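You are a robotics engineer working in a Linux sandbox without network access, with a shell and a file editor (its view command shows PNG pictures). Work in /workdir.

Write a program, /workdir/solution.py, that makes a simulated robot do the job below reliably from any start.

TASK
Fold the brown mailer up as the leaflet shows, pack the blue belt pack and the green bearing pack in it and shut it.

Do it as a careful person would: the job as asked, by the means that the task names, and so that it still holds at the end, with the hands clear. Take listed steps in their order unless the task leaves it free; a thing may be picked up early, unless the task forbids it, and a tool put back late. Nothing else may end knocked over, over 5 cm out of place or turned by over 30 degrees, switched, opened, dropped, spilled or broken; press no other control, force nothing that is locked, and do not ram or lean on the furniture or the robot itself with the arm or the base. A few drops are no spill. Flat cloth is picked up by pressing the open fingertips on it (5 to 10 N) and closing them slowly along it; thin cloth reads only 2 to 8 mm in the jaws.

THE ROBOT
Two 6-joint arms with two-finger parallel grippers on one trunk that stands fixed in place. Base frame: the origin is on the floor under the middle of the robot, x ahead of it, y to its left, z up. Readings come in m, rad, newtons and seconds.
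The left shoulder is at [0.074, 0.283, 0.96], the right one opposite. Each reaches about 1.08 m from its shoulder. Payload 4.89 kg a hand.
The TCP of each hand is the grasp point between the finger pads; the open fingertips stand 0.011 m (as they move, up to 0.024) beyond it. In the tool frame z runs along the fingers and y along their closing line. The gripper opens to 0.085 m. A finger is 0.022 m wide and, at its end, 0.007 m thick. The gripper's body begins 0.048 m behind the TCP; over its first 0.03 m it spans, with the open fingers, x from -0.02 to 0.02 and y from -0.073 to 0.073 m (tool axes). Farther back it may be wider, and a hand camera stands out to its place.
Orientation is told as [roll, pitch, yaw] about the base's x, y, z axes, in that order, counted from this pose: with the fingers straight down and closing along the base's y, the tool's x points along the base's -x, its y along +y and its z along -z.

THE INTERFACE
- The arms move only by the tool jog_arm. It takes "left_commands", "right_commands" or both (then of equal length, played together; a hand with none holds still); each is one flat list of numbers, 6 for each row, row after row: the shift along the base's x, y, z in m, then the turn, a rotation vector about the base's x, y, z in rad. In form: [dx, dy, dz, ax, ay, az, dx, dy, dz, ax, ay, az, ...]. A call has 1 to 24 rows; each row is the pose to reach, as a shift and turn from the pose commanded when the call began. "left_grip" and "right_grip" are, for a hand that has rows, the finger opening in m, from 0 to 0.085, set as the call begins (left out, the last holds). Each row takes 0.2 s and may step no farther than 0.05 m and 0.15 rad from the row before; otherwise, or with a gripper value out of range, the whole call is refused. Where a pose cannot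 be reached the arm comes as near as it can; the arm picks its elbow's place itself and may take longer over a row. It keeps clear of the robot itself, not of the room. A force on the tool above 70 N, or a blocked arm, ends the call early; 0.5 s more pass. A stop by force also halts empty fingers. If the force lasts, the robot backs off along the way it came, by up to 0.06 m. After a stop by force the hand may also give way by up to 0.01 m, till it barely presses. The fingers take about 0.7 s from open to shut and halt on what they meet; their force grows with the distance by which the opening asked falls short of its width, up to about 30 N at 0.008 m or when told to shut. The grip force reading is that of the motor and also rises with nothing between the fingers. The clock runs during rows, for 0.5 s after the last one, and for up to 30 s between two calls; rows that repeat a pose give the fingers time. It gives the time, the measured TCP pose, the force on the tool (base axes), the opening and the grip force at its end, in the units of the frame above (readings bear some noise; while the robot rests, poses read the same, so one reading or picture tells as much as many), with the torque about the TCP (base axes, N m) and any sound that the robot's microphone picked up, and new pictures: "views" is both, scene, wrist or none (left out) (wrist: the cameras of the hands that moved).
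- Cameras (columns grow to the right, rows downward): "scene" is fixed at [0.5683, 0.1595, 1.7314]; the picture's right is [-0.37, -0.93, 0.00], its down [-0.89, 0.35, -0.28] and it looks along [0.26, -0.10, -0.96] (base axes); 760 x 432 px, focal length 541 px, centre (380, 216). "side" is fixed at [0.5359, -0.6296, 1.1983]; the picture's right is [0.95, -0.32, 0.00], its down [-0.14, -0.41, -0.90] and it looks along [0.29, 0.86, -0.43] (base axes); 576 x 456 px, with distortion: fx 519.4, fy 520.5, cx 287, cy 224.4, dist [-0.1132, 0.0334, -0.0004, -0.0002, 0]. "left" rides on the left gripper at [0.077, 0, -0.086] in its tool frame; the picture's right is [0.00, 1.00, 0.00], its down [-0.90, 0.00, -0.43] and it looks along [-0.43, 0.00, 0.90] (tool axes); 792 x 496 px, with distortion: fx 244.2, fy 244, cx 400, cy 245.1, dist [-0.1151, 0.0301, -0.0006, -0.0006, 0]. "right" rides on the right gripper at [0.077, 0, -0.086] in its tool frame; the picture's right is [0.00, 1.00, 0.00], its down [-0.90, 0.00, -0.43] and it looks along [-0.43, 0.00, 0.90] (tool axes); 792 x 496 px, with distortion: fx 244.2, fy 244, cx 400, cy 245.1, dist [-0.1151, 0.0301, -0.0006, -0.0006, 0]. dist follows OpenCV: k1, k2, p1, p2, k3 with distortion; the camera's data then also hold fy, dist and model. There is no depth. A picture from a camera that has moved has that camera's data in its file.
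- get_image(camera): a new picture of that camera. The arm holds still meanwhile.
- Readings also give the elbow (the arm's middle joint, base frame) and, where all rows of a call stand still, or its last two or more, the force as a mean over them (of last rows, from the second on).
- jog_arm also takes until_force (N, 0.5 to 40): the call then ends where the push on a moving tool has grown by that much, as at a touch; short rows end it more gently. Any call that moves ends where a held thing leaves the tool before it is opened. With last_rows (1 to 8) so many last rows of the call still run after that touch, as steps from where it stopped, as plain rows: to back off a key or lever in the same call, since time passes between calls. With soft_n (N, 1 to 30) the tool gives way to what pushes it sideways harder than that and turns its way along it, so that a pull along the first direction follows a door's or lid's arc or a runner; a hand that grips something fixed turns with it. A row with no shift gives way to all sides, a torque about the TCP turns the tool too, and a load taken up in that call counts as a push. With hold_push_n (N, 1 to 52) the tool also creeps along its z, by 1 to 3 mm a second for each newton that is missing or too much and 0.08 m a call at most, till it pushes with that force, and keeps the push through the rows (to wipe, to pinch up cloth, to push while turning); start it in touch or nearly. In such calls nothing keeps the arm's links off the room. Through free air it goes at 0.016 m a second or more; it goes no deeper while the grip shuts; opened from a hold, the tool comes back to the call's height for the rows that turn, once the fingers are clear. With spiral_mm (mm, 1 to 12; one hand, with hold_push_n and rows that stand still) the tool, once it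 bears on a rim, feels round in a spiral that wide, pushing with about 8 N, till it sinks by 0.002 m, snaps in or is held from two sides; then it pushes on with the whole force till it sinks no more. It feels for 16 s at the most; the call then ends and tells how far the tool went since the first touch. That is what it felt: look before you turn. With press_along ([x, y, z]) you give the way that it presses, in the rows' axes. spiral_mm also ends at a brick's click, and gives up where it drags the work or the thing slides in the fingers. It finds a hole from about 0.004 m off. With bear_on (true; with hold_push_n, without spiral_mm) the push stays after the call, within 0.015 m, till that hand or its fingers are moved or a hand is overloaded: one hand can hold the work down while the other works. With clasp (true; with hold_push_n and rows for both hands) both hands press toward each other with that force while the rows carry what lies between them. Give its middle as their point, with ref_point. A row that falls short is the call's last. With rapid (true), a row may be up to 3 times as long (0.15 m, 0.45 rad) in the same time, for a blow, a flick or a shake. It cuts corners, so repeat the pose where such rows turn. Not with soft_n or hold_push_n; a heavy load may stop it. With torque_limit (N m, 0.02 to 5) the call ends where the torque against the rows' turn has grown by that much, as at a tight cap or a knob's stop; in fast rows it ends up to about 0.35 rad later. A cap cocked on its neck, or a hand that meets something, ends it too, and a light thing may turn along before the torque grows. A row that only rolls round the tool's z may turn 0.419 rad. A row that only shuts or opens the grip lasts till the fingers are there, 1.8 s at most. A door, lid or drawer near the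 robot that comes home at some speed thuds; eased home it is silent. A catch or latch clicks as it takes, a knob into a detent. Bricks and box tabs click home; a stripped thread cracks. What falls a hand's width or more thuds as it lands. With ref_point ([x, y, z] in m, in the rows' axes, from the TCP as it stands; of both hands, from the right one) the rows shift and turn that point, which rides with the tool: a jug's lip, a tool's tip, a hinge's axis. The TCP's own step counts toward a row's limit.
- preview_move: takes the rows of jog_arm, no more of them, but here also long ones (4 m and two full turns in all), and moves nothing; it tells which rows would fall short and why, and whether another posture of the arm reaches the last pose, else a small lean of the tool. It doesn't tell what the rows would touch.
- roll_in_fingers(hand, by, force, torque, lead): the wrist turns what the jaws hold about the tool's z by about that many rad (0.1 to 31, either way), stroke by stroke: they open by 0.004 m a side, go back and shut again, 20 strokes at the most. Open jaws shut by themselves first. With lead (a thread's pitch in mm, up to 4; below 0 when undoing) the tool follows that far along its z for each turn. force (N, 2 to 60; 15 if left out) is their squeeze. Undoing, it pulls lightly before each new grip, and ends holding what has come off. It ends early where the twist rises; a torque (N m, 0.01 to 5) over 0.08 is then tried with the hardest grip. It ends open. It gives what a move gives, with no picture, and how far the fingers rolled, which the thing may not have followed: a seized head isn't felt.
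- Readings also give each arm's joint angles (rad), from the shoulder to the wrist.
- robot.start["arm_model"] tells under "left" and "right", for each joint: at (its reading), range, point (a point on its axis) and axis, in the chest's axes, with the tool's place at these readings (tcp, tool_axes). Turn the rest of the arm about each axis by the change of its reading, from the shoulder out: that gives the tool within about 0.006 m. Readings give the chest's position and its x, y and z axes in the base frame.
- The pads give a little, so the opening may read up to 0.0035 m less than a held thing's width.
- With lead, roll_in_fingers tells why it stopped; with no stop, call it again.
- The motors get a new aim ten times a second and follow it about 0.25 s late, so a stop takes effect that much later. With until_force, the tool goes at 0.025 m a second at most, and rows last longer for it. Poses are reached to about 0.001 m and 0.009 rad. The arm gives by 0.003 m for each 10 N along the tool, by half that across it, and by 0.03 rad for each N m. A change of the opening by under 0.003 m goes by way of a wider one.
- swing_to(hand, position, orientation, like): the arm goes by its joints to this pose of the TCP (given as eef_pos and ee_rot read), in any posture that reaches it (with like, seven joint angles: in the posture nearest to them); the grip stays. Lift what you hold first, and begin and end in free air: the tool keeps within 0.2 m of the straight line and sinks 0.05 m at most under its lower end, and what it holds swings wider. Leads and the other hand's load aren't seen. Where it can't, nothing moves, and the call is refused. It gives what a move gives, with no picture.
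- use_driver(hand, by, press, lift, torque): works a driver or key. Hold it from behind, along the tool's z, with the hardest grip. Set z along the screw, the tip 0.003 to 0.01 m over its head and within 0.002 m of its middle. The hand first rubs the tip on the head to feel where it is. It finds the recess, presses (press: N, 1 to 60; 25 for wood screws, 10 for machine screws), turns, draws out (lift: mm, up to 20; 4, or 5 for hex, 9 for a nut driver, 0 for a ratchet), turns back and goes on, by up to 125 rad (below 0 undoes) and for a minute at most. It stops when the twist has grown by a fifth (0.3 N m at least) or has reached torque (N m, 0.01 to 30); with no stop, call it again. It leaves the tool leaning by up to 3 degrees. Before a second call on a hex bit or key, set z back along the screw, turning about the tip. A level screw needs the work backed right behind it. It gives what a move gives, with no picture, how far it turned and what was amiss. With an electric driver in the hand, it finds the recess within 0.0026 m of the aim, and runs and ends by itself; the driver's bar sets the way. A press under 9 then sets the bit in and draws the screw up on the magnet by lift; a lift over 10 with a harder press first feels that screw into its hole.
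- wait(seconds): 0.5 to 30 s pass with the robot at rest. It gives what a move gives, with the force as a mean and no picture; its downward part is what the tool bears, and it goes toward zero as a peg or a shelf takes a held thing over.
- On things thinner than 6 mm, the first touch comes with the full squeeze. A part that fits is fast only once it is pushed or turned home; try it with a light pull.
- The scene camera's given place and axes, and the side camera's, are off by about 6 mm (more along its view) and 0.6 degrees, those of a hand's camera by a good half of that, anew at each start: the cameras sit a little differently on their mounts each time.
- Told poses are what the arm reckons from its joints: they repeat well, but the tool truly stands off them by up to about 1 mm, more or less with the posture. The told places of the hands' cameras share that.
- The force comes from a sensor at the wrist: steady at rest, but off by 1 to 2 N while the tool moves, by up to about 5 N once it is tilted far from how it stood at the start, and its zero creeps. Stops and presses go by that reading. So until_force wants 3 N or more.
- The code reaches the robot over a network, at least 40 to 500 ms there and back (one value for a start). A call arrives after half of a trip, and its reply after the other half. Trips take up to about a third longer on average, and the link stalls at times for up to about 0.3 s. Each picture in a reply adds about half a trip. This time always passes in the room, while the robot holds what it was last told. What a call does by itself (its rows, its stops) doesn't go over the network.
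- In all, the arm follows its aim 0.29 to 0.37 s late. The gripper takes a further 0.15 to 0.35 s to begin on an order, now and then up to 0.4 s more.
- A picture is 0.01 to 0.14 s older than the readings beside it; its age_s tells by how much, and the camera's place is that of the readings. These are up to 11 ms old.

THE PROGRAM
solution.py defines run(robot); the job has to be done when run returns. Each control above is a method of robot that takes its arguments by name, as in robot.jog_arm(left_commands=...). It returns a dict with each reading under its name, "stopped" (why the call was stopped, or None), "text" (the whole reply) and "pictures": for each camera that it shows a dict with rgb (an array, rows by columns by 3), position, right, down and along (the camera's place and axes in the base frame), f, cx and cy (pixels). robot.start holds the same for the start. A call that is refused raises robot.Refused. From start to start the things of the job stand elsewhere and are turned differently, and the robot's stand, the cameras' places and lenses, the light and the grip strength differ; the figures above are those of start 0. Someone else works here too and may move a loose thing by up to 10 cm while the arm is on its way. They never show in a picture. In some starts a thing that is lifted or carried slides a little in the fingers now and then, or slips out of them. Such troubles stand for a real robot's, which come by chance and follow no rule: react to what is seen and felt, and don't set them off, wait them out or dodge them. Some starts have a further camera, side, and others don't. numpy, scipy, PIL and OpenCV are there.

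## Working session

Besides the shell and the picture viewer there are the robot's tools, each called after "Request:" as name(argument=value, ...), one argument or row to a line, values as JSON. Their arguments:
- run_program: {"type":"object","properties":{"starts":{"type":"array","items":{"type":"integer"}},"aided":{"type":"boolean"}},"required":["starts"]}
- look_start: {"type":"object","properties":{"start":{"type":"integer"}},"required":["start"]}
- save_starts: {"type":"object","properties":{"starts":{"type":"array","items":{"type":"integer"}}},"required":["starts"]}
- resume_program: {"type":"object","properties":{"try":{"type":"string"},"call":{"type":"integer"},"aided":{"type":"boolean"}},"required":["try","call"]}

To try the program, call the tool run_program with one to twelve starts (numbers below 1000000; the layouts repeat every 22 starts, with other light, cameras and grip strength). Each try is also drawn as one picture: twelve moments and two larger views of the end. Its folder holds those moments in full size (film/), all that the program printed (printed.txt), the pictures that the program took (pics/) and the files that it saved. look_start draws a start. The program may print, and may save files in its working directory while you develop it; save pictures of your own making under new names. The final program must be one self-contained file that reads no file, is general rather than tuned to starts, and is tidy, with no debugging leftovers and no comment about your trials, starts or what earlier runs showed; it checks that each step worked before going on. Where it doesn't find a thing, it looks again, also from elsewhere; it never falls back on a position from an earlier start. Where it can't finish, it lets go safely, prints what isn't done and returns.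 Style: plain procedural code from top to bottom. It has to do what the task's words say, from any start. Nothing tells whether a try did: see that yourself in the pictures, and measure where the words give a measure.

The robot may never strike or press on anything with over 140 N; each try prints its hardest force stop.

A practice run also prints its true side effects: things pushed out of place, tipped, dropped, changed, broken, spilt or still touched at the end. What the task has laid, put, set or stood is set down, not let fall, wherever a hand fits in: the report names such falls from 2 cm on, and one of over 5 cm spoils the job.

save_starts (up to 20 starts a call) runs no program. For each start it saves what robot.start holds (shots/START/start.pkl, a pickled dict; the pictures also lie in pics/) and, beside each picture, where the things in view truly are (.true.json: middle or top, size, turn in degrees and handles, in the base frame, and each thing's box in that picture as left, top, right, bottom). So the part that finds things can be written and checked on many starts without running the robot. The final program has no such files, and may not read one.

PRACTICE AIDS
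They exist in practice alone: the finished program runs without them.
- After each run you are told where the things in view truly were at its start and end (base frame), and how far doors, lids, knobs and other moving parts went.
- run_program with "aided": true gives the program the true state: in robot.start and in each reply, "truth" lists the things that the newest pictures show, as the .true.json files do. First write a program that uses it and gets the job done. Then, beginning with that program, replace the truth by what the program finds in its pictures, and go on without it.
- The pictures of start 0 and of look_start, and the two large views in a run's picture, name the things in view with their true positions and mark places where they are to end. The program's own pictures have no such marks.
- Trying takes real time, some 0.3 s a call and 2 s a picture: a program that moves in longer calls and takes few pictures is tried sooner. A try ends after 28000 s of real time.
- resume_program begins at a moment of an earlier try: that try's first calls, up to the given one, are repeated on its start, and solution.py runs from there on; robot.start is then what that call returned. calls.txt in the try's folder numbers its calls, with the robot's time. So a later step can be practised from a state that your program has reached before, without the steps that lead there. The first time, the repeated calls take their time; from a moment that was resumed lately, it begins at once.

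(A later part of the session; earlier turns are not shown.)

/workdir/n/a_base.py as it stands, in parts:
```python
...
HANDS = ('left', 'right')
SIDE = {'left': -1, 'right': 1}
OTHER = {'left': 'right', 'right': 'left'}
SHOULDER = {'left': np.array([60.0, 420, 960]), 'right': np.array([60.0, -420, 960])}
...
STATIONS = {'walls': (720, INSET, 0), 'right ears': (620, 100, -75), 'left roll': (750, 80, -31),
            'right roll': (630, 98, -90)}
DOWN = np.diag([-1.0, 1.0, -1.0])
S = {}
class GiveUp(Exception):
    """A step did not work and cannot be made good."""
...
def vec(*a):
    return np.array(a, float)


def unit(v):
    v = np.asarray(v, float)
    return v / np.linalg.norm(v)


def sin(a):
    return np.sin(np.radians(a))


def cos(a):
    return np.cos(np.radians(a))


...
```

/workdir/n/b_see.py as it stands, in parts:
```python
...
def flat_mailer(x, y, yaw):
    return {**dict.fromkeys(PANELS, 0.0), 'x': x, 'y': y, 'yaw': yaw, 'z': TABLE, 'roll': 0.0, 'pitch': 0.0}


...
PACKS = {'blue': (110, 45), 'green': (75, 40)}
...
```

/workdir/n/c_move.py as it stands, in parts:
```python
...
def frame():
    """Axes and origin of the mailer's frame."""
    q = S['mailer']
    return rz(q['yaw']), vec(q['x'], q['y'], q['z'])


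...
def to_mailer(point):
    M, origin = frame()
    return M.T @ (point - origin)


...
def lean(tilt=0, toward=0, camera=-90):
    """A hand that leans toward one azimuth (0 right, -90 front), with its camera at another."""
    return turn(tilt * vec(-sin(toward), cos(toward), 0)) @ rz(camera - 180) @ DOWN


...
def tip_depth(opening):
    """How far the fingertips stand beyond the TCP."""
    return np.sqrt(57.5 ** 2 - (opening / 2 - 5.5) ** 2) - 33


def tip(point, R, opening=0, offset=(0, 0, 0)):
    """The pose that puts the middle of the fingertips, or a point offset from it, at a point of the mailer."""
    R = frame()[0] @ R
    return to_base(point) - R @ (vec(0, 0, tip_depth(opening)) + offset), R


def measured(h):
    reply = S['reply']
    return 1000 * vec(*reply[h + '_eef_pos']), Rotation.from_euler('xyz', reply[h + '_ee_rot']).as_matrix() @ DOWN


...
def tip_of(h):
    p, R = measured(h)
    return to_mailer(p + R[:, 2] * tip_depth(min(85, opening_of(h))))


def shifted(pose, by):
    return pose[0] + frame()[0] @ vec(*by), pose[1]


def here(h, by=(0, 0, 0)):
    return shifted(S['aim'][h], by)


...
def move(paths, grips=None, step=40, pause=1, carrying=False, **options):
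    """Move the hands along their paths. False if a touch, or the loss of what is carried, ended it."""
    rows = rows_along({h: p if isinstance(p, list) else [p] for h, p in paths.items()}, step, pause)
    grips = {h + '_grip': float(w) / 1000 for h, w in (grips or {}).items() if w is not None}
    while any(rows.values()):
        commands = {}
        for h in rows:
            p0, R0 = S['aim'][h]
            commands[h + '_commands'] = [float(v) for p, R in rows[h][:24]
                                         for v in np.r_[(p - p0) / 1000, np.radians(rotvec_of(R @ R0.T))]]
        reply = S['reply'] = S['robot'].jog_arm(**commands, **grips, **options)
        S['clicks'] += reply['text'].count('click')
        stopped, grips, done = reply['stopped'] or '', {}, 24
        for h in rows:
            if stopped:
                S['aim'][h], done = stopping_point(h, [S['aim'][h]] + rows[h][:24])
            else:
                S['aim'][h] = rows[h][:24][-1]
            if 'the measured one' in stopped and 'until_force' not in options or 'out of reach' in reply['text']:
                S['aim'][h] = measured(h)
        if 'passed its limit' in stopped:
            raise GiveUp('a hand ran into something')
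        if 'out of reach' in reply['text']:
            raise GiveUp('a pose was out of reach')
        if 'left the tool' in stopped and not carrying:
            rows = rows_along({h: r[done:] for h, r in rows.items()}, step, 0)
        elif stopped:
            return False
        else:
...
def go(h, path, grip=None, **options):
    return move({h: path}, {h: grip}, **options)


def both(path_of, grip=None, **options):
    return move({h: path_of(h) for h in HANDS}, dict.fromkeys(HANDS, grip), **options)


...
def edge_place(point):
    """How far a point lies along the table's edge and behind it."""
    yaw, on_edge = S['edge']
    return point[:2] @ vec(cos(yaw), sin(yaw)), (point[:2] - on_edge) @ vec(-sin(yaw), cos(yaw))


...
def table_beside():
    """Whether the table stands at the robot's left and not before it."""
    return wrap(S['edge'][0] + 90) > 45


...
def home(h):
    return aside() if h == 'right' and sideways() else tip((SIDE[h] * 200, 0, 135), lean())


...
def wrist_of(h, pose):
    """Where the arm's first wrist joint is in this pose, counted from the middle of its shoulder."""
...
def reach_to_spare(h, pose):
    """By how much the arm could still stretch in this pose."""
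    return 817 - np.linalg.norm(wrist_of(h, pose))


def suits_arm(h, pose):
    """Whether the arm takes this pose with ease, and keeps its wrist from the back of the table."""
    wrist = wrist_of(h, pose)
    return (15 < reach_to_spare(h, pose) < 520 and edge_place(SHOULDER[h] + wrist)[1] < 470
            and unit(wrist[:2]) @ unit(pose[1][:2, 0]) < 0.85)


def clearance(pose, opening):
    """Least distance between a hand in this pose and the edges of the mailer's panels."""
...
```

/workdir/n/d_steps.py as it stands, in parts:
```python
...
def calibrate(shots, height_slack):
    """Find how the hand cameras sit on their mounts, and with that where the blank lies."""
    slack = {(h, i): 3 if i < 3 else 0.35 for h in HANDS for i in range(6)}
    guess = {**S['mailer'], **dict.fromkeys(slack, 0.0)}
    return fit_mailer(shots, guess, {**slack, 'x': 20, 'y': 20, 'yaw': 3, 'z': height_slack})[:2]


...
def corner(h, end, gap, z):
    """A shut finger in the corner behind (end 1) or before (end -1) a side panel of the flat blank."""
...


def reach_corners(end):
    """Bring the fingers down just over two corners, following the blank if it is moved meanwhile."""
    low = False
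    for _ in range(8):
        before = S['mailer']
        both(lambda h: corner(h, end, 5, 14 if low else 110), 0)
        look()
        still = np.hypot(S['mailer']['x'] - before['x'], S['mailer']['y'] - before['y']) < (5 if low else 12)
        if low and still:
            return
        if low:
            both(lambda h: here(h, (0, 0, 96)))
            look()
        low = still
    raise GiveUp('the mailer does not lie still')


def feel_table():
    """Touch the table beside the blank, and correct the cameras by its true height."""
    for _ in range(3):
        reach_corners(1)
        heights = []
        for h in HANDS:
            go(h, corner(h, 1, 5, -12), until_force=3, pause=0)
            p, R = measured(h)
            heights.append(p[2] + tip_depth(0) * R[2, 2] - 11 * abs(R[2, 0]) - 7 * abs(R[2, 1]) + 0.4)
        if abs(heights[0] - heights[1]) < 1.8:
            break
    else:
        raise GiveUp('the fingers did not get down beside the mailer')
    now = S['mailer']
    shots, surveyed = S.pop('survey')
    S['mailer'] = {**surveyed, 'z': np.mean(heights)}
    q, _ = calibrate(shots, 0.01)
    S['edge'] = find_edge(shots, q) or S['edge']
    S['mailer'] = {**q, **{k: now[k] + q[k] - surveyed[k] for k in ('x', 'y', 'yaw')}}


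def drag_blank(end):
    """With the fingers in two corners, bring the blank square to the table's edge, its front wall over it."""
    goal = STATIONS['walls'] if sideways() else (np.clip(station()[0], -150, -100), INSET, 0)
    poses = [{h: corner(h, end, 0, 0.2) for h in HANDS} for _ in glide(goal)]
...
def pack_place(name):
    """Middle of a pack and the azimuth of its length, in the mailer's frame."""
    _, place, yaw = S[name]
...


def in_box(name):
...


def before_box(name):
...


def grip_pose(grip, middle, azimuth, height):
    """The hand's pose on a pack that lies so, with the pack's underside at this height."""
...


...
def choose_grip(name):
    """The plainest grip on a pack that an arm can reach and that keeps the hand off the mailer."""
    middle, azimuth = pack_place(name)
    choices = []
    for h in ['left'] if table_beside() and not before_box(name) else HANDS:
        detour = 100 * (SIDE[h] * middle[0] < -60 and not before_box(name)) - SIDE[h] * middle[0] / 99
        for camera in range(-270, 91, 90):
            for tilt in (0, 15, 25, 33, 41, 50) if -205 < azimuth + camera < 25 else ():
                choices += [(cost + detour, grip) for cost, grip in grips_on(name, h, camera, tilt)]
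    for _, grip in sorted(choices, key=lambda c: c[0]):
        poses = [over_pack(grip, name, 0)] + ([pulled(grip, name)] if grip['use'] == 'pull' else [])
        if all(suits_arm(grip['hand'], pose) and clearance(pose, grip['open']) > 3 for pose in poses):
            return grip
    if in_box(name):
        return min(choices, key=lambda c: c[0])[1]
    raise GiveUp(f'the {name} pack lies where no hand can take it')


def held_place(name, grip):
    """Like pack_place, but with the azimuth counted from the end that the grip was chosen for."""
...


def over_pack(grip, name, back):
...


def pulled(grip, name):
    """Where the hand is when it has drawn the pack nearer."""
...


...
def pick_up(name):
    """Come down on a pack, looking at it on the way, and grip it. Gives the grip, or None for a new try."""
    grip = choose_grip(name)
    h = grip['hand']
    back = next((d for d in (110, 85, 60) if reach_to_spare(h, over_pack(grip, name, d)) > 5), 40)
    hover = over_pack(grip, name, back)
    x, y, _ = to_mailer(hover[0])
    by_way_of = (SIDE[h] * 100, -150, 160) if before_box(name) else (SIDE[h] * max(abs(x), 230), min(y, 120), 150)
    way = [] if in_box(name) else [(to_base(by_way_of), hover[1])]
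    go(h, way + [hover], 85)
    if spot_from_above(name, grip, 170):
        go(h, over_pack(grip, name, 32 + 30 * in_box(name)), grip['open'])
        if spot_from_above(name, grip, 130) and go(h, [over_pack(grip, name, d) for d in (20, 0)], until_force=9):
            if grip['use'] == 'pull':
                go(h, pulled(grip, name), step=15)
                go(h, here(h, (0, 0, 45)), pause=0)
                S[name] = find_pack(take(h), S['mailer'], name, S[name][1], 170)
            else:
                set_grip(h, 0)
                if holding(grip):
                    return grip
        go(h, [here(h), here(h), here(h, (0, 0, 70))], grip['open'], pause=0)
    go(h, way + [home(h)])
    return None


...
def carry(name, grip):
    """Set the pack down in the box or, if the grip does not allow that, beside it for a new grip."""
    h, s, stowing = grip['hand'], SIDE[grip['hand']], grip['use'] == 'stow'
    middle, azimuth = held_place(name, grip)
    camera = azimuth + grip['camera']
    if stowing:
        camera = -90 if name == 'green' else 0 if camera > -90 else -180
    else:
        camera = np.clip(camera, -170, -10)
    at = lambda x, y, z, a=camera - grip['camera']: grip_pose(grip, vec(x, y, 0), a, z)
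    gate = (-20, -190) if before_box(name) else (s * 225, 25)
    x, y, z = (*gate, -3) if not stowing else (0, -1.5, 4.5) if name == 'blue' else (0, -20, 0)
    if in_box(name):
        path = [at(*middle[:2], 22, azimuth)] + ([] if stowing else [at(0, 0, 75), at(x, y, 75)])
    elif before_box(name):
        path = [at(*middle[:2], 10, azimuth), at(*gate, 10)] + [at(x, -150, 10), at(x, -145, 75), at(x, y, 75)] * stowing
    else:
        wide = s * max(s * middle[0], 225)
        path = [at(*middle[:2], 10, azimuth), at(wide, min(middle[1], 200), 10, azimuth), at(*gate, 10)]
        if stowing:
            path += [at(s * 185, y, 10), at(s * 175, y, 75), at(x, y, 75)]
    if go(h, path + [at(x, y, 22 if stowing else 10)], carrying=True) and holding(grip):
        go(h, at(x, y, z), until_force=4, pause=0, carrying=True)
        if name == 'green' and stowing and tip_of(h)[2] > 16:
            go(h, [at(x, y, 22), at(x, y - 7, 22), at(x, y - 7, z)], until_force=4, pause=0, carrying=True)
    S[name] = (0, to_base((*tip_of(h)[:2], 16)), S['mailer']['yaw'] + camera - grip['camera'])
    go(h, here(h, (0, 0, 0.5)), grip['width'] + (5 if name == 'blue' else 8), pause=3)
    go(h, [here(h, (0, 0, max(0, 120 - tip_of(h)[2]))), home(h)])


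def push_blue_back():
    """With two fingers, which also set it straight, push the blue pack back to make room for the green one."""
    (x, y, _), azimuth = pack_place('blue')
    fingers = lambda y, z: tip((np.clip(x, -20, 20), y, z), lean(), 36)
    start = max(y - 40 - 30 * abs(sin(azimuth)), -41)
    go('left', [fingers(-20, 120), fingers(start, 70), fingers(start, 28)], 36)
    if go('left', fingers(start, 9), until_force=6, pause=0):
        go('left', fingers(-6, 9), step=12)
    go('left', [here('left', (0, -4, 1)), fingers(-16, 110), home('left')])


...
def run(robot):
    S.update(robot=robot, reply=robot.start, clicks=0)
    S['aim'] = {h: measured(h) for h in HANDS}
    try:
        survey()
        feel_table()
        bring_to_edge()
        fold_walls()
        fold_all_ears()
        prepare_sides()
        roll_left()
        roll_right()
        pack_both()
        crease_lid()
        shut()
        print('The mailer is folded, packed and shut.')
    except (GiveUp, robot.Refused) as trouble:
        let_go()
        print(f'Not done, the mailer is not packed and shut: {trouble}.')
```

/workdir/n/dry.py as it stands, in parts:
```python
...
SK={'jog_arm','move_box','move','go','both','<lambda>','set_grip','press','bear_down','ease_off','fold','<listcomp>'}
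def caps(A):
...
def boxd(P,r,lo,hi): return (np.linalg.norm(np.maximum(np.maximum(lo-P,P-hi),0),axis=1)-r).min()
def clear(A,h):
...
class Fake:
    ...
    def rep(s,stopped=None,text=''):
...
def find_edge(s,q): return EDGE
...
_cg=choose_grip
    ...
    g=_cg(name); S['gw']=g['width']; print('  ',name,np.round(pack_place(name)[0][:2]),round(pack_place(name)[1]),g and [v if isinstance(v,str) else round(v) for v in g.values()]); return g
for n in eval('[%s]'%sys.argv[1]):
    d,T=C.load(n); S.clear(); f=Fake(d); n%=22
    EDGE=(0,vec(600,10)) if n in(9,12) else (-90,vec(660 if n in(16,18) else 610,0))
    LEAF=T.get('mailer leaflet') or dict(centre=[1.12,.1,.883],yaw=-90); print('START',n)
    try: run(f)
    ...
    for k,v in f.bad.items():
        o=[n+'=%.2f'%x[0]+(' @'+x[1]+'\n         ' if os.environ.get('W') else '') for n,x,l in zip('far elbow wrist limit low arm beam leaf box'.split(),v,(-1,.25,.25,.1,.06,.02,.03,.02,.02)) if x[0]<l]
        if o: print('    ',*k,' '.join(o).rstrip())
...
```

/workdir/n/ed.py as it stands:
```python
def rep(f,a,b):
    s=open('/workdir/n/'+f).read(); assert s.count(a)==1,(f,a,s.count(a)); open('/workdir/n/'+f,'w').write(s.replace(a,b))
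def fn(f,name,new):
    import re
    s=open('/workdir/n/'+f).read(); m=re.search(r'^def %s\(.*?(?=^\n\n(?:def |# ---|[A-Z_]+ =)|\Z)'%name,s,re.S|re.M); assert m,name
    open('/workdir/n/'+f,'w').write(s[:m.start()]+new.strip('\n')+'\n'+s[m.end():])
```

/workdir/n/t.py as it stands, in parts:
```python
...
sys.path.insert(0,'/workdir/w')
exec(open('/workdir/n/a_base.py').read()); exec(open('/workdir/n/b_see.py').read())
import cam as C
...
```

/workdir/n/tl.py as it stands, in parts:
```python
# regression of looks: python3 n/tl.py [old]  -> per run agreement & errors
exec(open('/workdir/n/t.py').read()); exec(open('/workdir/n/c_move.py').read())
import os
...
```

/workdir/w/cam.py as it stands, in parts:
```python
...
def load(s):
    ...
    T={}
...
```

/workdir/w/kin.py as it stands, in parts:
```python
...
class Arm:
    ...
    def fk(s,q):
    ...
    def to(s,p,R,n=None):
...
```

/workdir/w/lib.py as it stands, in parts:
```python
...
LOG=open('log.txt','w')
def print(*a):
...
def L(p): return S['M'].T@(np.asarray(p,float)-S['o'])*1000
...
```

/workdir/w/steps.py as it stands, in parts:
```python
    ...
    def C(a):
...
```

```bash
cd /workdir; cp -r n bak/n_ctx11a; python3 - <<'E'
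exec(open('/workdir/n/ed.py').read())
rep('c_move.py',"""    return 1000 * vec(*reply[h + '_eef_pos']), Rotation.from_euler('xyz', reply[h + '_ee_rot']).as_matrix() @ DOWN
""","""    R = Rotation.from_euler('xyz', reply[h + '_ee_rot']).as_matrix() @ DOWN
    return 1000 * vec(*reply[h + '_eef_pos']) - vec(0, 0, S['sag'][h]), R
""")
rep('d_steps.py',"S.update(robot=robot, reply=robot.start, clicks=0)","S.update(robot=robot, reply=robot.start, clicks=0, sag=dict.fromkeys(HANDS, 0.0))")
fn('d_steps.py','feel_table','''
def feel_table():
    """Touch the table beside the blank, and correct the cameras and the hands by its true height."""
    for gap, allowed in ((5, 1.8), (10, 3.5), (10, 3.5)):
        reach_corners(1, gap)
        heights = {}
        for h in HANDS:
            go(h, corner(h, 1, gap, -12), until_force=3, pause=0)
            p, R = measured(h)
            heights[h] = p[2] + tip_depth(0) * R[2, 2] - 11 * abs(R[2, 0]) - 7 * abs(R[2, 1]) + 0.4
        if abs(heights['left'] - heights['right']) < allowed:
            break
    else:
        raise GiveUp('the fingers did not get down beside the mailer')
    table, now = np.mean(list(heights.values())), S['mailer']
    for h in HANDS:
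        S['sag'][h] = heights[h] - table
        S['aim'][h] = S['aim'][h][0] - vec(0, 0, S['sag'][h]), S['aim'][h][1]
    shots, surveyed = S.pop('survey')
    S['mailer'] = {**surveyed, 'z': table}
    q, _ = calibrate(shots, 0.01)
    S['edge'] = find_edge(shots, q) or S['edge']
    S['mailer'] = {**q, **{k: now[k] + q[k] - surveyed[k] for k in ('x', 'y', 'yaw')}}
''')
rep('d_steps.py',"def reach_corners(end):","def reach_corners(end, gap=5):")
rep('d_steps.py',"corner(h, end, 5, 14 if low else 110)","corner(h, end, gap, 14 if low else 110)")
E
cat > n/mc.py <<'E'
# Monte Carlo of the packing step with displaced packs.  python3 n/mc.py 9,12 N
import sys,copy
src=open('/workdir/n/dry.py').read(); exec(src[:src.index("for n in eval(")])
N=int(sys.argv[2]); rng=np.random.default_rng(1); LOG=[]; HIT=[9,None]
def choose_grip(name):
    g=_cg(name); S['gw']=g['width']; LOG.append('%s/%s%d@%d'%(g['hand'][0],g['use'],g['tilt'],g['azimuth']+g['camera'])); S['g']=g; return g
_pl=pulled
def find_pack(shots,q,name,*a):
    if S.get('g') and S['g']['use']=='pull' and inspect.stack(0)[1].function=='pick_up':
        g=S['g']; way=held_place(name,g)[1]+g['camera']; d=85-19+11-g['tilt']/4
        return 1,S[name][1]+frame()[0]@vec(d*cos(way),d*sin(way),0),S[name][2]
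    if S.get(name): return S[name]
    t=[v for k,v in T.items() if k.startswith(name+' b')][0]; return 1,1000*vec(*t['centre']),t['yaw']
_ja=Fake.jog_arm
def _jog(s,**k):
    st=[f.function for f in inspect.stack(0)]
    if 'stow' in st and 'push_blue_back' not in st:
        for h in HANDS:
            if h+'_commands' in k:
                p0,Q=s.c[h]
                for row in np.reshape(k[h+'_commands'],(-1,6)):
                    pose=(1000*(p0+row[:3]),Rot.from_rotvec(row[3:]).as_matrix()@Q); t=to_mailer(pose[0])
                    if abs(t[0])>60 or abs(t[1])>45:
                        c=clearance(pose,1000*k.get(h+'_grip',s.w[h]))
                        if c<HIT[0]: HIT[:]=c,(st[3] if st[3]!='go' else st[4],np.round(t).astype(int))
    return _ja(s,**k)
Fake.jog_arm=_jog; SK.add('_jog')
_pk=pack_both
def pack_both():
    f=S['robot']; s0={k:copy.deepcopy(v) for k,v in S.items() if k!='robot'}; f0=copy.deepcopy(f.__dict__); good=0
    for i in range(N):
        S.update(copy.deepcopy(s0)); f.__dict__=copy.deepcopy(f0); f.bad={}; LOG.clear(); HIT[:]=9,None; S['g']=None; where=''
        for name in PACKS:
            while True:
                a=rng.uniform(0,360); p=s0[name][1]+rng.uniform(50,100)*vec(cos(a),sin(a),0)*(i>0); m=to_mailer(p); r=PACKS[name][0]/2
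                if n in(9,12):
                    if not(220+r<p[0]<940-r and p[1]<560) or (p[0]<790+r and p[1]>445-r): continue
                elif p[0]>1045-r and abs(p[1]-100)<210+r: continue
                if abs(m[0])<125+r and -60-r<m[1]<185+r: continue
                break
            S[name]=(1,p,s0[name][2]+rng.uniform(-10,10)); where+=' (%d %d|%d)'%(*m[:2],pack_place(name)[1])
        msg=''
        try: _pk()
        except GiveUp as e: msg='GIVEUP '+str(e)
        msg+=' '.join('%s.%s:%s=%.0f'%(k[0][:6],k[1],nm,x[0]*(1 if nm=='far' else 1000))+('@'+x[1] if os.environ.get('W') else '') for k,v in f.bad.items() for nm,x,l in zip('far elbow wrist limit low arm beam leaf box'.split(),v,(-1,.2,.2,.1,.05,.01,.01,.01,.01)) if x[0]<l)
        if HIT[0]<2: msg+=' HIT %.0f %s'%tuple(HIT)
        good+=not msg
        if msg or i==0: print('  ',where,' '.join(LOG),msg,flush=True)
    print('  good',good,'of',N); raise SystemExit
for n in eval('[%s]'%sys.argv[1]):
    d,T=C.load(n); S.clear(); f=Fake(d); n%=22
    EDGE=(0,vec(600,10)) if n in(9,12) else (-90,vec(660 if n in(16,18) else 610,0))
    LEAF=T.get('mailer leaflet') or dict(centre=[1.12,.1,.883],yaw=-90); print('START',n)
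    try: run(f)
    except SystemExit: pass
E
time python3 n/mc.py 9,12 25
```

```text
START 9
    (-168 -343|-22) (-306 241|-74) r/stow0@-22 l/shift15@15 l/stow0@-190 pick_u.l:leaf=3 carry.l:leaf=9
    (-220 -296|-20) (-393 234|-77) r/stow0@-20 l/shift41@12 l/stow0@-190 pick_u.l:leaf=-7 carry.l:leaf=-0 HIT 0 ('carry', array([-240,   49,   32]))
    (-147 -259|-14) (-363 231|-63) r/stow0@-14 GIVEUP the green pack lies where no hand can take it
    (-186 -268|-15) (-397 235|-72) r/stow0@-15 l/shift41@17 l/stow0@-190 pick_u.l:leaf=-5 carry.l:leaf=-2 HIT 0 ('carry', array([-240,   49,   32]))
    (-248 -325|-8) (-394 243|-78) r/stow0@-8 l/shift41@11 l/stow0@-190 pick_u.l:leaf=-8 carry.l:leaf=-2 HIT 0 ('carry', array([-240,   49,   32]))
    (-121 -317|-8) (-383 206|-79) r/stow0@-8 l/shift33@10 l/stow0@-190 pick_u.l:leaf=-9 carry.l:leaf=-8 HIT 0 ('carry', array([-217,   24,   32]))
    (-238 -348|-22) (-254 194|-68) r/stow0@-22 l/shift0@-68 l/stow0@-158 pick_u.r:arm=6 pick_u.l:leaf=6
    (-107 -288|-8) (-370 198|-79) r/stow0@-8 l/shift33@10 l/stow0@-190 pick_u.l:leaf=1 carry.l:leaf=3 HIT 0 ('carry', array([-217,   24,   32]))
    (-100 -353|-16) (-346 203|-78) r/stow0@-16 l/shift25@11 l/stow0@-190 pick_u.l:leaf=-2 carry.l:leaf=2 HIT 0 ('carry', array([-219,   24,   19]))
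    (-202 -277|-20) (-242 255|-67) r/stow0@-20 l/stow0@-157 pick_u.l:leaf=2 carry.l:leaf=9
    (-152 -274|-19) (-246 234|-75) r/stow0@-19 l/stow0@-165 pick_u.l:leaf=-0 carry.l:leaf=7
    (-259 -332|-17) (-234 214|-76) r/stow0@-17 l/stow0@-166 pick_u.l:leaf=9
    (-262 -312|-9) (-391 221|-74) r/stow0@-9 l/shift41@15 l/stow0@-190 pick_u.l:leaf=-4 carry.l:leaf=3 HIT 0 ('carry', array([-239,   49,   32]))
    (-260 -318|-24) (-400 208|-77) r/stow0@-24 l/shift41@12 l/stow0@-190 pick_u.l:leaf=-12 carry.l:leaf=-5 HIT 0 ('carry', array([-241,   49,   32]))
    (-102 -296|-8) (-256 194|-67) r/stow0@-8 l/shift0@-67 l/stow0@-157 pick_u.l:leaf=6
    (-179 -271|-17) (-382 254|-75) r/stow0@-17 l/shift41@14 l/stow0@-190 carry.l:leaf=8 HIT 0 ('carry', array([-242,   53,   32]))
    (-180 -285|-11) (-281 188|-63) r/stow0@-11 l/shift15@-63 l/stow0@-153 pick_u.l:leaf=-3 carry.l:leaf=-1
    (-230 -300|-22) (-243 228|-80) r/stow0@-22 l/stow0@-170 pick_u.l:leaf=2 carry.l:leaf=9
  good 7 of 25
START 12
    (-116 -297|73) (-207 168|79) r/stow0@-106 l/stow0@-190 
    (-160 -230|75) (-271 162|61) r/stow0@-104 l/shift15@-28 l/stow0@-28 pick_u.r:arm=-0
    (-173 -258|70) (-236 220|68) r/stow0@-109 l/stow0@-201 pick_u.l:leaf=7
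    (-49 -295|72) (-250 117|77) r/stow0@-107 l/shift15@-12 l/stow0@-192  HIT 0 ('pick_up', array([-239,  115,   52]))
    (-142 -344|88) (-168 127|62) r/stow0@-91 l/shift0@-117 l/stow0@-27  HIT 0 ('pick_up', array([-168,  128,   58]))
    (-187 -348|71) (-262 200|71) r/stow0@-108 l/shift15@-18 l/stow0@-198  HIT 2 ('carry', array([-236,   94,   31]))
    (-136 -248|74) (-282 232|60) r/stow0@-105 l/shift15@-29 l/stow0@-29 pick_u.l:leaf=9
    (-59 -298|86) (-164 126|64) r/stow0@-93 l/shift0@-115 l/stow0@-25  HIT 0 ('pick_up', array([-164,  126,  136]))
    (-185 -273|77) (-165 120|62) r/stow0@-102 l/shift15@-117 l/stow0@-27 carry.l:leaf=-20
    (-84 -204|82) (-291 152|64) l/stow0@-97 l/shift15@-25 l/stow0@-25 pick_u.l:leaf=5 carry.l:leaf=8
  good 16 of 25
real	0m53.966s
user	0m53.461s
sys	0m0.215s
```

```bash
cd /workdir; cat > /tmp/lf.py <<'E'
import sys
src=open('/workdir/n/dry.py').read(); exec(src[:src.index("for n in eval(")])
d,T=C.load(9); f=Fake(d); LEAF=T['mailer leaflet']; S.update(edge=(0,vec(600,10)),mailer=flat_mailer(630,108,-90))
rng=np.random.default_rng(0); A=f.A['left']; q0=A.q.copy(); out=[]
for i in range(1500):
    x,y,z=rng.uniform(-400,-160),rng.uniform(-100,300),rng.choice([10,100]); tilt=rng.choice([0,0,15,25,33,41,50]); az=rng.uniform(-205,25)
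    pose=tip((x,y,z),lean(tilt,az,az),75); w=wrist_of('left',pose)+SHOULDER['left']
    if not 15<reach_to_spare('left',pose)<520 or not 350<w[1]<520: continue
    A.q=q0.copy(); e,a=A.to(pose[0]/1000,pose[1],n=12)
    if e>.002: continue
    P,r=caps(A); c=vec(*LEAF['centre']); L=(P-c)
    ds=[min(boxd(L[k*7:k*7+7],r[k*7:k*7+7],vec(-.21,.075*t-.01,.142*t-.018),vec(.21,.075,.142*t+.018)) for t in np.linspace(-1,1,9)) for k in range(8)]
    out.append([x,y,z,tilt,az,*w,*(1000*np.array(ds)),*(1000*A.fk(A.q)[2][3])])
o=np.array(out); np.save('/tmp/lf.npy',o); np.set_printoptions(suppress=True,linewidth=200,precision=0)
print(len(o)); m=o[:,8:16].min(1); k=o[:,8:16].argmin(1); print(np.bincount(k[m<20],minlength=8))
print(o[(m<15)&(o[:,6]<480)][:40])
E
python3 /tmp/lf.py
```

```text
746
[  0   0   3 295   0  16   0   2]
[[-247.    8.   10.    0. -201.  523.  476. 1007.  290.  262.   41.    7.  142.   65.   29.   66.  523.  469. 1007.]
 [-193.  117.   10.   15. -108.  579.  449.  974.  280.  227.   49.   15.  158.  105.  102.   82.  579.  442.  974.]
 [-364.  289.   10.   50.  -16.  771.  417.  884.  223.  129.   38.    0.  141.   78.   97.   49.  771.  410.  884.]
 [-206.  124.   10.   15. -110.  584.  462.  974.  274.  222.   38.    6.  148.   93.   87.   71.  585.  455.  974.]
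 [-161.  212.   10.   25. -108.  644.  434.  942.  263.  193.   48.   15.  151.  128.  117.  109.  644.  427.  942.]
 [-367.  182.   10.   41.   21.  770.  447.  971.  231.  141.   50.   14.  156.   13.   47.   19.  770.  440.  971.]
 [-371.  274.   10.   33.  -16.  759.  470.  944.  220.  127.   18.  -18.  127.   64.   85.   37.  759.  463.  944.]
 [-344.  200.   10.   33.  -38.  641.  468.  925.  246.  173.    9.  -19.  115.    6.   39.   -2.  642.  461.  925.]
 [-358.  135.  100.   50.  -40.  553.  446.  942.  276.  221.   37.    5.  136.   38.   71.   23.  554.  439.  942.]
 [-233.  134.  100.   41.  -85.  510.  456.  968.  288.  248.   41.    6.  141.  112.  119.   88.  511.  449.  968.]
 [-338.  -38.   10.   33.  -11.  461.  438.  950.  296.  258.   48.   14.  160.   17.   52.   22.  462.  431.  950.]
 [-237.   48.   10.   33.  -75.  451.  440.  912.  282.  232.   30.   -6.  130.   77.  101.   53.  451.  433.  912.]
 [-185.  284.   10.   33.  -87.  691.  418.  911.  250.  168.   47.   15.  147.  134.  130.  116.  691.  411.  911.]
 [-241.  164.   10.    0.  -71.  683.  474. 1007.  255.  189.   43.    9.  148.   71.   96.   45.  684.  467. 1007.]
 [-185.   84.   10.   41.  -93.  465.  434.  878.  271.  208.   20.  -18.  116.  107.  111.   81.  466.  427.  878.]
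 [-235.  135.   10.    0.  -51.  654.  468. 1007.  265.  205.   48.   13.  153.   76.  101.   58.  654.  461. 1007.]
 [-240.   72.   10.    0.  -52.  589.  471. 1007.  279.  234.   45.   11.  149.   72.   97.   53.  590.  464. 1007.]
 [-364.  -65.   10.   41.   -7.  440.  435.  930.  293.  250.   42.    6.  152.   -0.   36.    7.  440.  428.  930.]
 [-254.  -94.   10.    0. -168.  415.  478. 1007.  303.  307.   39.    6.  136.   59.   20.   67.  416.  471. 1007.]
 [-389.  224.   10.   50.  -32.  659.  458.  858.  227.  138.  -10.  -45.   88.   -9.   13.  -20.  660.  451.  858.]
 [-357.   90.   10.   33.  -28.  548.  466.  932.  266.  209.   15.  -15.  123.   -2.   33.   -2.  549.  459.  932.]
 [-307.   16.  100.   50.  -57.  405.  438.  933.  297.  260.   41.    6.  138.   71.   97.   49.  406.  431.  933.]
 [-275.  127.   10.   25.  -64.  558.  461.  943.  270.  215.   25.  -10.  130.   51.   79.   26.  558.  454.  943.]
 [-189.  102.   10.   15. -146.  582.  475.  986.  273.  225.   33.   -3.  140.   98.   58.   93.  582.  468.  986.]
 [-176.  272.   10.   41. -114.  655.  478.  883.  227.  143.  -18.  -45.   82.  107.   77.  111.  656.  471.  883.]
 [-288.   35.   10.   15.  -15.  537.  457.  989.  289.  250.   49.   15.  158.   46.   77.   49.  538.  450.  989.]
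 [-247.  236.   10.   15.  -85.  692.  475.  972.  244.  170.   26.   -5.  135.   78.   88.   58.  693.  468.  972.]
 [-318.  230.   10.   25.  -23.  712.  455.  962.  244.  164.   40.    4.  148.   46.   75.   25.  712.  448.  962.]
 [-260.   70.  100.   33.  -83.  460.  473. 1001.  300.  285.   42.    6.  145.   94.  107.   67.  461.  466. 1001.]
 [-167.  249.   10.   50.  -95.  617.  427.  839.  242.  156.    9.  -30.  104.  120.  123.   97.  617.  420.  839.]
 [-372.   92.   10.   41.    8.  641.  444.  952.  263.  195.   45.   10.  149.   -8.   29.   -1.  641.  437.  953.]
 [-197.  288.   10.   25. -112.  715.  471.  944.  233.  149.   18.  -19.  123.  123.   82.  130.  715.  464.  944.]
 [-259.  177.  100.   50.  -69.  554.  428.  931.  279.  220.   48.   12.  143.  103.  120.   79.  555.  421.  931.]
 [-312.   71.   10.   15.  -20.  564.  479.  986.  275.  231.   30.   -7.  135.   24.   55.   24.  565.  472.  986.]
 [-268.  147.  100.   41.  -71.  533.  450.  970.  287.  242.   47.   11.  146.   95.  115.   70.  533.  443.  970.]
 [-323.   52.   10.   50.  -56.  438.  450.  843.  249.  178.  -13.  -37.   85.   17.   43.   -7.  439.  443.  843.]
 [-249.  -52.   10.    0.    5.  460.  476. 1007.  300.  289.   41.    7.  140.   62.   89.   77.  461.  469. 1007.]
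 [-300.   45.  100.   50.  -56.  438.  430.  934.  297.  255.   48.   12.  144.   78.  105.   57.  438.  423.  934.]
 [-271.  -51.   10.   41.  -50.  370.  408.  889.  295.  241.   48.   10.  150.   65.   97.   48.  370.  401.  889.]
 [-234.  130.   10.    0.  -52.  650.  467. 1007.  266.  207.   49.   14.  154.   77.  102.   58.  650.  460. 1007.]]
```

```bash
cd /workdir; grep -h -E "leant|blocked|stopped in" runs/04[2-9]*/log.txt runs/050*/log.txt | grep -v "left the tool" | sed -E 's/^#[0-9]+ [0-9]+s ([a-z_\/]+) .*w[0-9.]+\/[0-9]+/\1/' | sed -E 's/[0-9]+/N/g' | cut -c1-330 | sort | uniq -c | sort -rn | head; grep -h -E "leant" runs/050_start9/calls.txt | head -2 | cut -c1-600
python3 - <<'E'
exec(open('/workdir/n/ed.py').read())
fn('c_move.py','suits_arm','''
def suits_arm(h, pose):
    """Whether the arm takes this pose with ease, and keeps its wrist from what leans at the back of the table."""
    wrist = wrist_of(h, pose)
    back = 312 + 0.53 * (SHOULDER[h][2] + wrist[2] - S['mailer']['z'])
    return (15 < reach_to_spare(h, pose) < 520 and edge_place(SHOULDER[h] + wrist)[1] < back
            and unit(wrist[:2]) @ unit(pose[1][:2, 0]) < 0.85)
''')
rep('d_steps.py',"if -205 < azimuth + camera < 25 else ()","if -205 < azimuth + camera < (40 if table_beside() else 25) else ()")
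rep('d_steps.py',"""    by_way_of = (SIDE[h] * 100, -150, 160) if before_box(name) else (SIDE[h] * max(abs(x), 230), min(y, 120), 150)
""","""    if before_box(name):
        by_way_of = SIDE[h] * 100, -150, 160
    else:
        by_way_of = (-205, y, 215) if table_beside() else (SIDE[h] * max(abs(x), 230), min(y, 120), 150)
""")
rep('d_steps.py',"""    if stowing:
        camera = -90 if name == 'green' else 0 if camera > -90 else -180
    else:
        camera = np.clip(camera, -170, -10)
    at = lambda x, y, z, a=camera - grip['camera']: grip_pose(grip, vec(x, y, 0), a, z)
    gate = (-20, -190) if before_box(name) else (s * 225, 25)
""","""    gate = (-20, -190) if before_box(name) else (s * (205 if table_beside() else 225), 25)
    if stowing:
        camera = -90 if name == 'green' else 0 if camera > -90 else -180
    elif table_beside() and middle[1] > 60:
        gate = (-200, 265)
    else:
        camera = np.clip(camera, -130, -50)
    at = lambda x, y, z, a=camera - grip['camera']: grip_pose(grip, vec(x, y, 0), a, z)
""")
rep('d_steps.py',"""        wide = s * max(s * middle[0], 225)
        path = [at(*middle[:2], 10, azimuth), at(wide, min(middle[1], 200), 10, azimuth), at(*gate, 10)]
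""","""        wide = s * max(s * middle[0], s * gate[0]), min(middle[1], 200) if gate[1] < 200 else gate[1]
        path = [at(*middle[:2], 10, azimuth), at(*wide, 10, azimuth), at(*gate, 10)]
""")
rep('a_base.py',"'right roll': (630, 98, -90)","'right roll': (600, 98, -90)")
E
time python3 n/mc.py 9,12 40
```

```text
      5 pick_up the left forearm leant on something, up to N N | hardest press of base, trunk or arm so far: N N | stopped in row N (left hand): the arm was blocked (forearm on something outside); the commanded pose is now the measured one
START 9
    (-168 -313|-22) (-306 271|-74) r/stow0@-22 l/shift25@15 l/stow0@-164 
    (-220 -266|-20) (-393 264|-77) r/stow0@-20 GIVEUP the green pack lies where no hand can take it
    (-147 -229|-14) (-363 261|-63) r/stow0@-14 GIVEUP the green pack lies where no hand can take itpick_u.r:arm=4
    (-186 -238|-15) (-397 265|-72) r/stow0@-15 GIVEUP the green pack lies where no hand can take itpick_u.r:arm=0
    (-240 -258|-11) (-248 284|-66) r/stow0@-11 l/shift15@23 l/stow0@-156 pick_u.r:arm=0
    (-248 -295|-8) (-394 273|-78) r/stow0@-8 GIVEUP the green pack lies where no hand can take it
    (-121 -287|-8) (-383 236|-79) r/stow0@-8 GIVEUP the green pack lies where no hand can take it
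    (-107 -258|-8) (-370 228|-79) r/stow0@-8 GIVEUP the green pack lies where no hand can take it
    (-100 -323|-16) (-346 233|-78) r/stow0@-16 l/shift41@11 l/stow0@-168  HIT 0 ('carry', array([-193,  210,  135]))
    (-152 -225|-9) (-226 275|-64) r/stow0@-9 l/shift0@-64 l/stow0@-154 pick_u.r:arm=-1
    (-202 -247|-20) (-242 285|-67) r/stow0@-20 l/shift15@22 l/stow0@-157 pick_u.r:arm=1
    (-262 -282|-9) (-391 251|-74) r/stow0@-9 GIVEUP the green pack lies where no hand can take it
    (-260 -288|-24) (-400 238|-77) r/stow0@-24 GIVEUP the green pack lies where no hand can take it
    (-179 -241|-17) (-382 284|-75) r/stow0@-17 GIVEUP the green pack lies where no hand can take itpick_u.r:arm=5
    (-142 -226|-11) (-348 236|-71) r/stow0@-11 l/shift41@18 l/stow0@-161 pick_u.r:arm=5 pick_u.l:far=-11 pick_u.l:elbow=35 pick_u.l:limit=0 HIT 0 ('carry', array([-193,  215,  135]))
    (-225 -274|-24) (-354 241|-75) r/stow0@-24 l/shift41@14 l/stow0@-165  HIT 1 ('carry', array([-193,  210,  135]))
    (-207 -222|-12) (-252 272|-79) r/stow0@-12 l/shift15@10 l/stow0@-169 pick_u.r:arm=-19
    (-111 -314|-8) (-254 299|-70) r/stow0@-8 l/shift15@19 l/stow0@-160 pick_u.l:elbow=191
    (-254 -292|-19) (-361 251|-73) r/stow0@-19 l/shift41@16 l/stow0@-163 pick_u.l:far=-23 pick_u.l:elbow=35 pick_u.l:limit=0 HIT 0 ('carry', array([-193,  214,  135]))
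    (-100 -284|-19) (-400 248|-63) r/stow0@-19 GIVEUP the green pack lies where no hand can take it
  good 21 of 40
START 12
    (-116 -267|84) (-207 198|70) r/stow0@-95 l/stow0@-199 
    (-148 -216|89) (-232 278|68) r/stow0@-90 l/shift15@-21 l/stow0@-201 pick_u.r:arm=-8
    (-186 -294|75) (-255 138|63) r/stow0@-104 l/shift15@-26 l/stow0@-26  HIT 2 ('carry', array([-205,  156,   28]))
    (-72 -226|72) (-242 153|71) r/stow0@-107 l/shift15@-18 l/stow0@-198  HIT 0 ('pick_up', array([-231,  149,   52]))
    (-178 -293|81) (-184 242|63) r/stow0@-98 l/stow0@-26  HIT 2 ('carry', array([-205,  156,   28]))
    (-123 -209|76) (-193 131|77) r/stow0@-103 l/stow0@-192 pick_u.r:arm=4
    (-191 -246|85) (-166 282|62) r/stow0@-94 l/stow0@-27 pick_u.r:arm=5
    (-149 -210|75) (-242 256|66) r/stow0@-104 l/shift15@-23 l/stow0@-203 pick_u.r:arm=-12
    (-170 -220|80) (-238 124|69) r/stow0@-99 GIVEUP the green pack lies where no hand can take itpick_u.r:arm=-13
    (-165 -189|80) (-262 250|70) r/stow0@-99 l/shift15@-19 l/stow0@-199 pick_u.r:arm=-38 carry.r:arm=-2
    (-25 -277|87) (-254 140|63) r/stow0@-92 l/shift15@-26 l/stow0@-26  HIT 2 ('carry', array([-205,  156,   28]))
    (-167 -262|85) (-188 256|63) r/stow0@-94 l/stow0@-26  HIT 2 ('carry', array([-205,  156,   28]))
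    (-42 -205|88) (-166 134|60) l/stow0@-91 l/shift0@-119 l/stow0@-29  HIT 0 ('pick_up', array([-167,  135,   58]))
    (-161 -206|87) (-227 152|64) r/stow0@-92 l/shift0@-115 l/stow0@-25 pick_u.r:arm=-22 carry.r:arm=8
    (-194 -251|80) (-233 123|76) r/stow0@-99 GIVEUP the green pack lies where no hand can take itpick_u.r:arm=8
    (-189 -251|71) (-199 108|79) r/stow0@-108 l/stow0@-190 pick_u.r:arm=10
    (-167 -210|85) (-144 274|67) r/stow0@-94 l/stow0@-202 pick_u.r:arm=-21 carry.r:arm=9
    (-170 -217|77) (-185 120|72) r/stow0@-102 l/stow0@-197 pick_u.r:arm=-16
  good 23 of 40
real	1m23.558s
user	1m21.818s
sys	0m0.231s
```

```bash
cd /workdir; python3 - <<'E'
exec(open('/workdir/n/ed.py').read())
fn('c_move.py','suits_arm','''
def suits_arm(h, pose, margin):
    """Whether the arm takes this pose with ease, and keeps its wrist from what leans at the back of the table."""
    wrist = wrist_of(h, pose)
    back = 337 - margin + 0.53 * (SHOULDER[h][2] + wrist[2] - S['mailer']['z'])
    return (15 < reach_to_spare(h, pose) < 520 and edge_place(SHOULDER[h] + wrist)[1] < back
            and unit(wrist[:2]) @ unit(pose[1][:2, 0]) < 0.85)
''')
rep('d_steps.py',"""    for _, grip in sorted(choices, key=lambda c: c[0]):
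        poses = [over_pack(grip, name, 0)] + ([pulled(grip, name)] if grip['use'] == 'pull' else [])
        if all(suits_arm(grip['hand'], pose) and clearance(pose, grip['open']) > 3 for pose in poses):
            return grip
    if in_box(name):
        return min(choices, key=lambda c: c[0])[1]
""","""    choices = [grip for _, grip in sorted(choices, key=lambda c: c[0])]
    for margin in (25, 0):
        for grip in choices:
            poses = [over_pack(grip, name, 0)] + ([pulled(grip, name)] if grip['use'] == 'pull' else [])
            if (all(suits_arm(grip['hand'], pose, margin) for pose in poses)
                    and all(clearance(p, grip['open']) > 3 for p in poses + [over_pack(grip, name, 2 * margin)])):
                return grip
    if in_box(name):
        return choices[0]
""")
rep('d_steps.py',"by_way_of = (-205, y, 215) if","by_way_of = (-205, min(y, 200), 210) if")
rep('d_steps.py',"""    go(h, way + [hover], 85)
""","""    if table_beside() and h == 'right':
        go('left', shifted(home('left'), (0, 170, 60)))
    go(h, way + [hover], 85)
""")
rep('d_steps.py',"""    go(h, way + [home(h)])
    return None""","""    move({h: way + [home(h)], OTHER[h]: [here(OTHER[h])] * len(way) + [home(OTHER[h])]})
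    return None""")
rep('d_steps.py',"""    go(h, [here(h, (0, 0, max(0, 120 - tip_of(h)[2]))), home(h)])
""","""    go(h, here(h, (0, 0, max(0, 120 + 1.7 * grip['tilt'] - tip_of(h)[2]))), pause=0)
    both(home)
""")
rep('d_steps.py',"""        wide = s * max(s * middle[0], s * gate[0]), min(middle[1], 200) if gate[1] < 200 else gate[1]
""","""        wide = (s * max(s * middle[0], s * gate[0]), min(middle[1], 200))
        if gate[1] > 200:
            wide = (min(middle[0] + 50, gate[0]), gate[1])
""")
rep('a_base.py',"'right roll': (600, 98, -90)","'right roll': (615, 98, -90)")
rep('c_move.py',"""        if 'passed its limit' in stopped:""","""        if 'passed its limit' in stopped or 'blocked' in stopped:""")
E
(python3 n/mc.py 9 40 > /tmp/o1 &  python3 n/mc.py 12 40 > /tmp/o2; wait; cat /tmp/o1 /tmp/o2)
```

```text
START 9
    (-168 -328|-22) (-306 256|-74) r/stow0@-22 l/shift25@15 l/stow0@-164 pick_u.r:arm=-38
    (-220 -281|-20) (-393 249|-77) r/stow0@-20 GIVEUP the green pack lies where no hand can take itpick_u.r:arm=-4
    (-147 -244|-14) (-363 246|-63) r/stow0@-14 l/shift33@26 l/stow0@-153 pick_u.l:leaf=6 carry.l:far=-38 carry.l:elbow=35 carry.l:limit=0
    (-186 -253|-15) (-397 250|-72) r/stow0@-15 GIVEUP the green pack lies where no hand can take it
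    (-240 -273|-11) (-248 269|-66) r/stow0@-11 l/shift15@23 l/stow0@-156 pick_u.r:arm=-6
    (-218 -308|-7) (-215 238|-77) r/stow0@-7 l/stow0@-167 pick_u.r:arm=-18
    (-248 -310|-8) (-394 258|-78) r/stow0@-8 GIVEUP the green pack lies where no hand can take itpick_u.r:arm=-30
    (-121 -302|-8) (-383 221|-79) r/stow0@-8 l/shift41@10 l/stow0@-169 pick_u.l:leaf=1 pick_u.r:arm=3 carry.l:leaf=6
    (-238 -333|-22) (-254 209|-68) r/stow0@-22 l/shift15@21 l/stow0@-158 pick_u.r:arm=-44 carry.r:arm=5
    (-107 -273|-8) (-370 213|-79) r/stow0@-8 l/shift33@10 l/stow0@-169 pick_u.l:leaf=1 carry.l:leaf=3
    (-100 -338|-16) (-346 218|-78) r/stow0@-16 l/shift41@11 l/stow0@-168 pick_u.r:arm=-7 carry.l:elbow=194
    (-259 -317|-17) (-234 229|-76) r/stow0@-17 l/shift15@13 l/stow0@-166 pick_u.r:arm=-40 carry.r:arm=9
    (-262 -297|-9) (-391 236|-74) r/stow0@-9 l/shift41@15 l/stow0@-164 pick_u.l:leaf=-4 pick_u.r:arm=-26 carry.l:far=-30 carry.l:elbow=35 carry.l:limit=0 carry.l:leaf=3
    (-260 -303|-24) (-400 223|-77) r/stow0@-24 GIVEUP the green pack lies where no hand can take itpick_u.r:arm=-30
    (-179 -256|-17) (-382 269|-75) r/stow0@-17 l/shift41@14 l/stow0@-165 carry.l:far=-26 carry.l:elbow=35 carry.l:limit=0
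    (-106 -315|-23) (-230 267|-70) r/stow0@-23 l/shift0@-70 l/stow0@-160 pick_u.r:arm=3
    (-180 -270|-11) (-281 203|-63) r/stow0@-11 l/shift15@26 l/stow0@-153 pick_u.r:arm=8
    (-230 -285|-22) (-243 243|-80) r/stow0@-22 l/shift15@9 l/stow0@-170 pick_u.r:arm=-9
    (-184 -271|-21) (-289 185|-63) r/stow0@-21 l/shift25@26 l/stow0@-153 pick_u.r:arm=7
    (-142 -241|-11) (-348 221|-71) r/stow0@-11 l/shift41@18 l/stow0@-161 carry.l:far=-40 carry.l:elbow=35 carry.l:limit=0
    (-231 -332|-19) (-240 209|-82) r/stow0@-19 l/shift15@7 l/stow0@-172 pick_u.r:arm=-40 carry.r:arm=9
    (-225 -289|-24) (-354 226|-75) r/stow0@-24 l/shift41@14 l/stow0@-165 pick_u.r:arm=-10 carry.l:far=-26 carry.l:elbow=35 carry.l:limit=0
    (-188 -279|-20) (-264 175|-77) r/stow0@-20 l/shift15@12 l/stow0@-167 pick_u.r:arm=2
    (-111 -329|-8) (-254 284|-70) r/stow0@-8 l/shift15@19 l/stow0@-160 pick_u.r:arm=-10
    (-226 -307|-15) (-295 182|-72) r/stow0@-15 l/shift25@17 l/stow0@-162 pick_u.r:arm=-20
    (-254 -307|-19) (-361 236|-73) r/stow0@-19 l/shift41@16 l/stow0@-163 pick_u.r:arm=-31 carry.l:far=-33 carry.l:elbow=35 carry.l:limit=0
    (-122 -301|-8) (-256 226|-74) r/stow0@-8 l/shift15@15 l/stow0@-164 pick_u.r:arm=3
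    (-232 -308|-14) (-264 208|-80) r/stow0@-14 l/shift15@9 l/stow0@-170 pick_u.r:arm=-23
    (-100 -299|-19) (-400 233|-63) r/stow0@-19 GIVEUP the green pack lies where no hand can take it
  good 11 of 40
START 12
    (-116 -282|72) (-207 183|68) r/stow0@-107 l/stow0@-201 
    (-194 -324|76) (-223 128|68) r/stow0@-103 l/stow0@-201 pick_u.r:arm=-34
    (-110 -337|82) (-181 228|70) r/stow0@-97 l/stow0@-199 pick_u.r:arm=-14
    (-129 -333|82) (-143 230|65) r/stow0@-97 l/stow0@-204 pick_u.r:arm=-25
    (-166 -217|77) (-246 98|72) r/stow0@-102 l/stow0@-197 pick_u.l:leaf=2 carry.l:leaf=9
    (-53 -257|80) (-301 216|64) r/stow0@-99 l/shift33@-25 l/stow0@-25  HIT 0 ('carry', array([-193,  262,   86]))
    (-169 -284|75) (-256 230|68) r/stow0@-104 l/shift15@-21 l/stow0@-201 pick_u.r:arm=-1
    (-200 -306|80) (-286 241|68) r/stow0@-99 l/shift25@-21 l/stow0@-201 pick_u.r:arm=-15
    (-204 -307|72) (-245 134|76) r/stow0@-107 l/stow0@-193 pick_u.l:leaf=2 pick_u.r:arm=-15 carry.l:leaf=9
    (-166 -337|70) (-210 84|65) r/stow0@-109 l/stow0@-204 pick_u.r:arm=-46 carry.r:arm=9
    (-160 -194|80) (-173 143|63) r/stow0@-99 l/shift15@-116 l/stow0@-26 carry.l:leaf=5 HIT 2 ('carry', array([-205,  156,   28]))
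    (-183 -228|75) (-246 217|63) r/stow0@-104 l/shift15@-26 l/stow0@-26  HIT 2 ('carry', array([-205,  156,   28]))
    (-162 -302|86) (-227 233|79) r/stow0@-93 l/shift0@-100 l/stow0@-190 pick_u.r:arm=-13
    (-49 -280|72) (-250 132|77) r/stow0@-107 l/stow0@-192 pick_u.l:leaf=-1 carry.l:leaf=6
    (-142 -329|88) (-168 142|62) r/stow0@-91 l/shift15@-117 l/stow0@-27 pick_u.r:arm=-30 carry.l:leaf=-6
  good 26 of 40
```

```bash
cd /workdir; cat > /tmp/park.py <<'E'
import sys,copy
src=open('/workdir/n/dry.py').read(); exec(src[:src.index("for n in eval(")])
d,T=C.load(9); f=Fake(d); LEAF=T['mailer leaflet']; S.update(edge=(0,vec(600,10)),mailer=flat_mailer(615,108,-90))
rng=np.random.default_rng(0); qs=[]
for i in range(60):
    c=[(-168,-328,-20),(-116,-282,75)][i%2]; a=rng.uniform(0,360); r=rng.uniform(0,100)
    x,y=c[0]+r*cos(a),max(c[1]+r*sin(a),-340); az=c[2] if i%2==0 else c[2]-180
    A=f.A['right']
    for z in (130,10):
        pose=tip((x,y,z),lean(0,az,az),75); e,_=A.to(pose[0]/1000,pose[1],n=20); qs.append(A.q.copy())
for by in [(0,0,0),(0,0,100),(0,0,200),(0,0,300),(0,60,200),(0,60,300),(0,100,300),(60,0,200),(100,100,250),(200,100,250),(-60,0,200),(-60,60,300)]:
    A=f.A['left']; pose=shifted(home('left'),by); e,_=A.to(pose[0]/1000,pose[1],n=20); o=[]
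    for q in qs:
        f.A['right'].q=q; o.append(clear(f.A,'left')[0]*1000)
    print(by,round(e*1000),np.percentile(o,[0,5,20,50]).round(),round(clear(f.A,'left')[2]*1000))
E
python3 /tmp/park.py
```

```text
(0, 0, 0) 0 [-0. 21. 40. 65.] 106
(0, 0, 100) 0 [21. 42. 58. 81.] 184
(0, 0, 200) 0 [31. 52. 70. 97.] 235
(0, 0, 300) 0 [29. 51. 69. 98.] 294
(0, 60, 200) 0 [ 5. 30. 48. 84.] 235
(0, 60, 300) 0 [ 1. 27. 46. 82.] 294
(0, 100, 300) 0 [-20.   4.  25.  65.] 294
(60, 0, 200) 0 [ 35.  58.  76. 102.] 288
(100, 100, 250) 0 [-15.  11.  30.  72.] 318
(200, 100, 250) 0 [-22.  -3.  12.  59.] 311
(-60, 0, 200) 0 [24. 39. 60. 87.] 183
(-60, 60, 300) 0 [-3. 23. 41. 78.] 253
```

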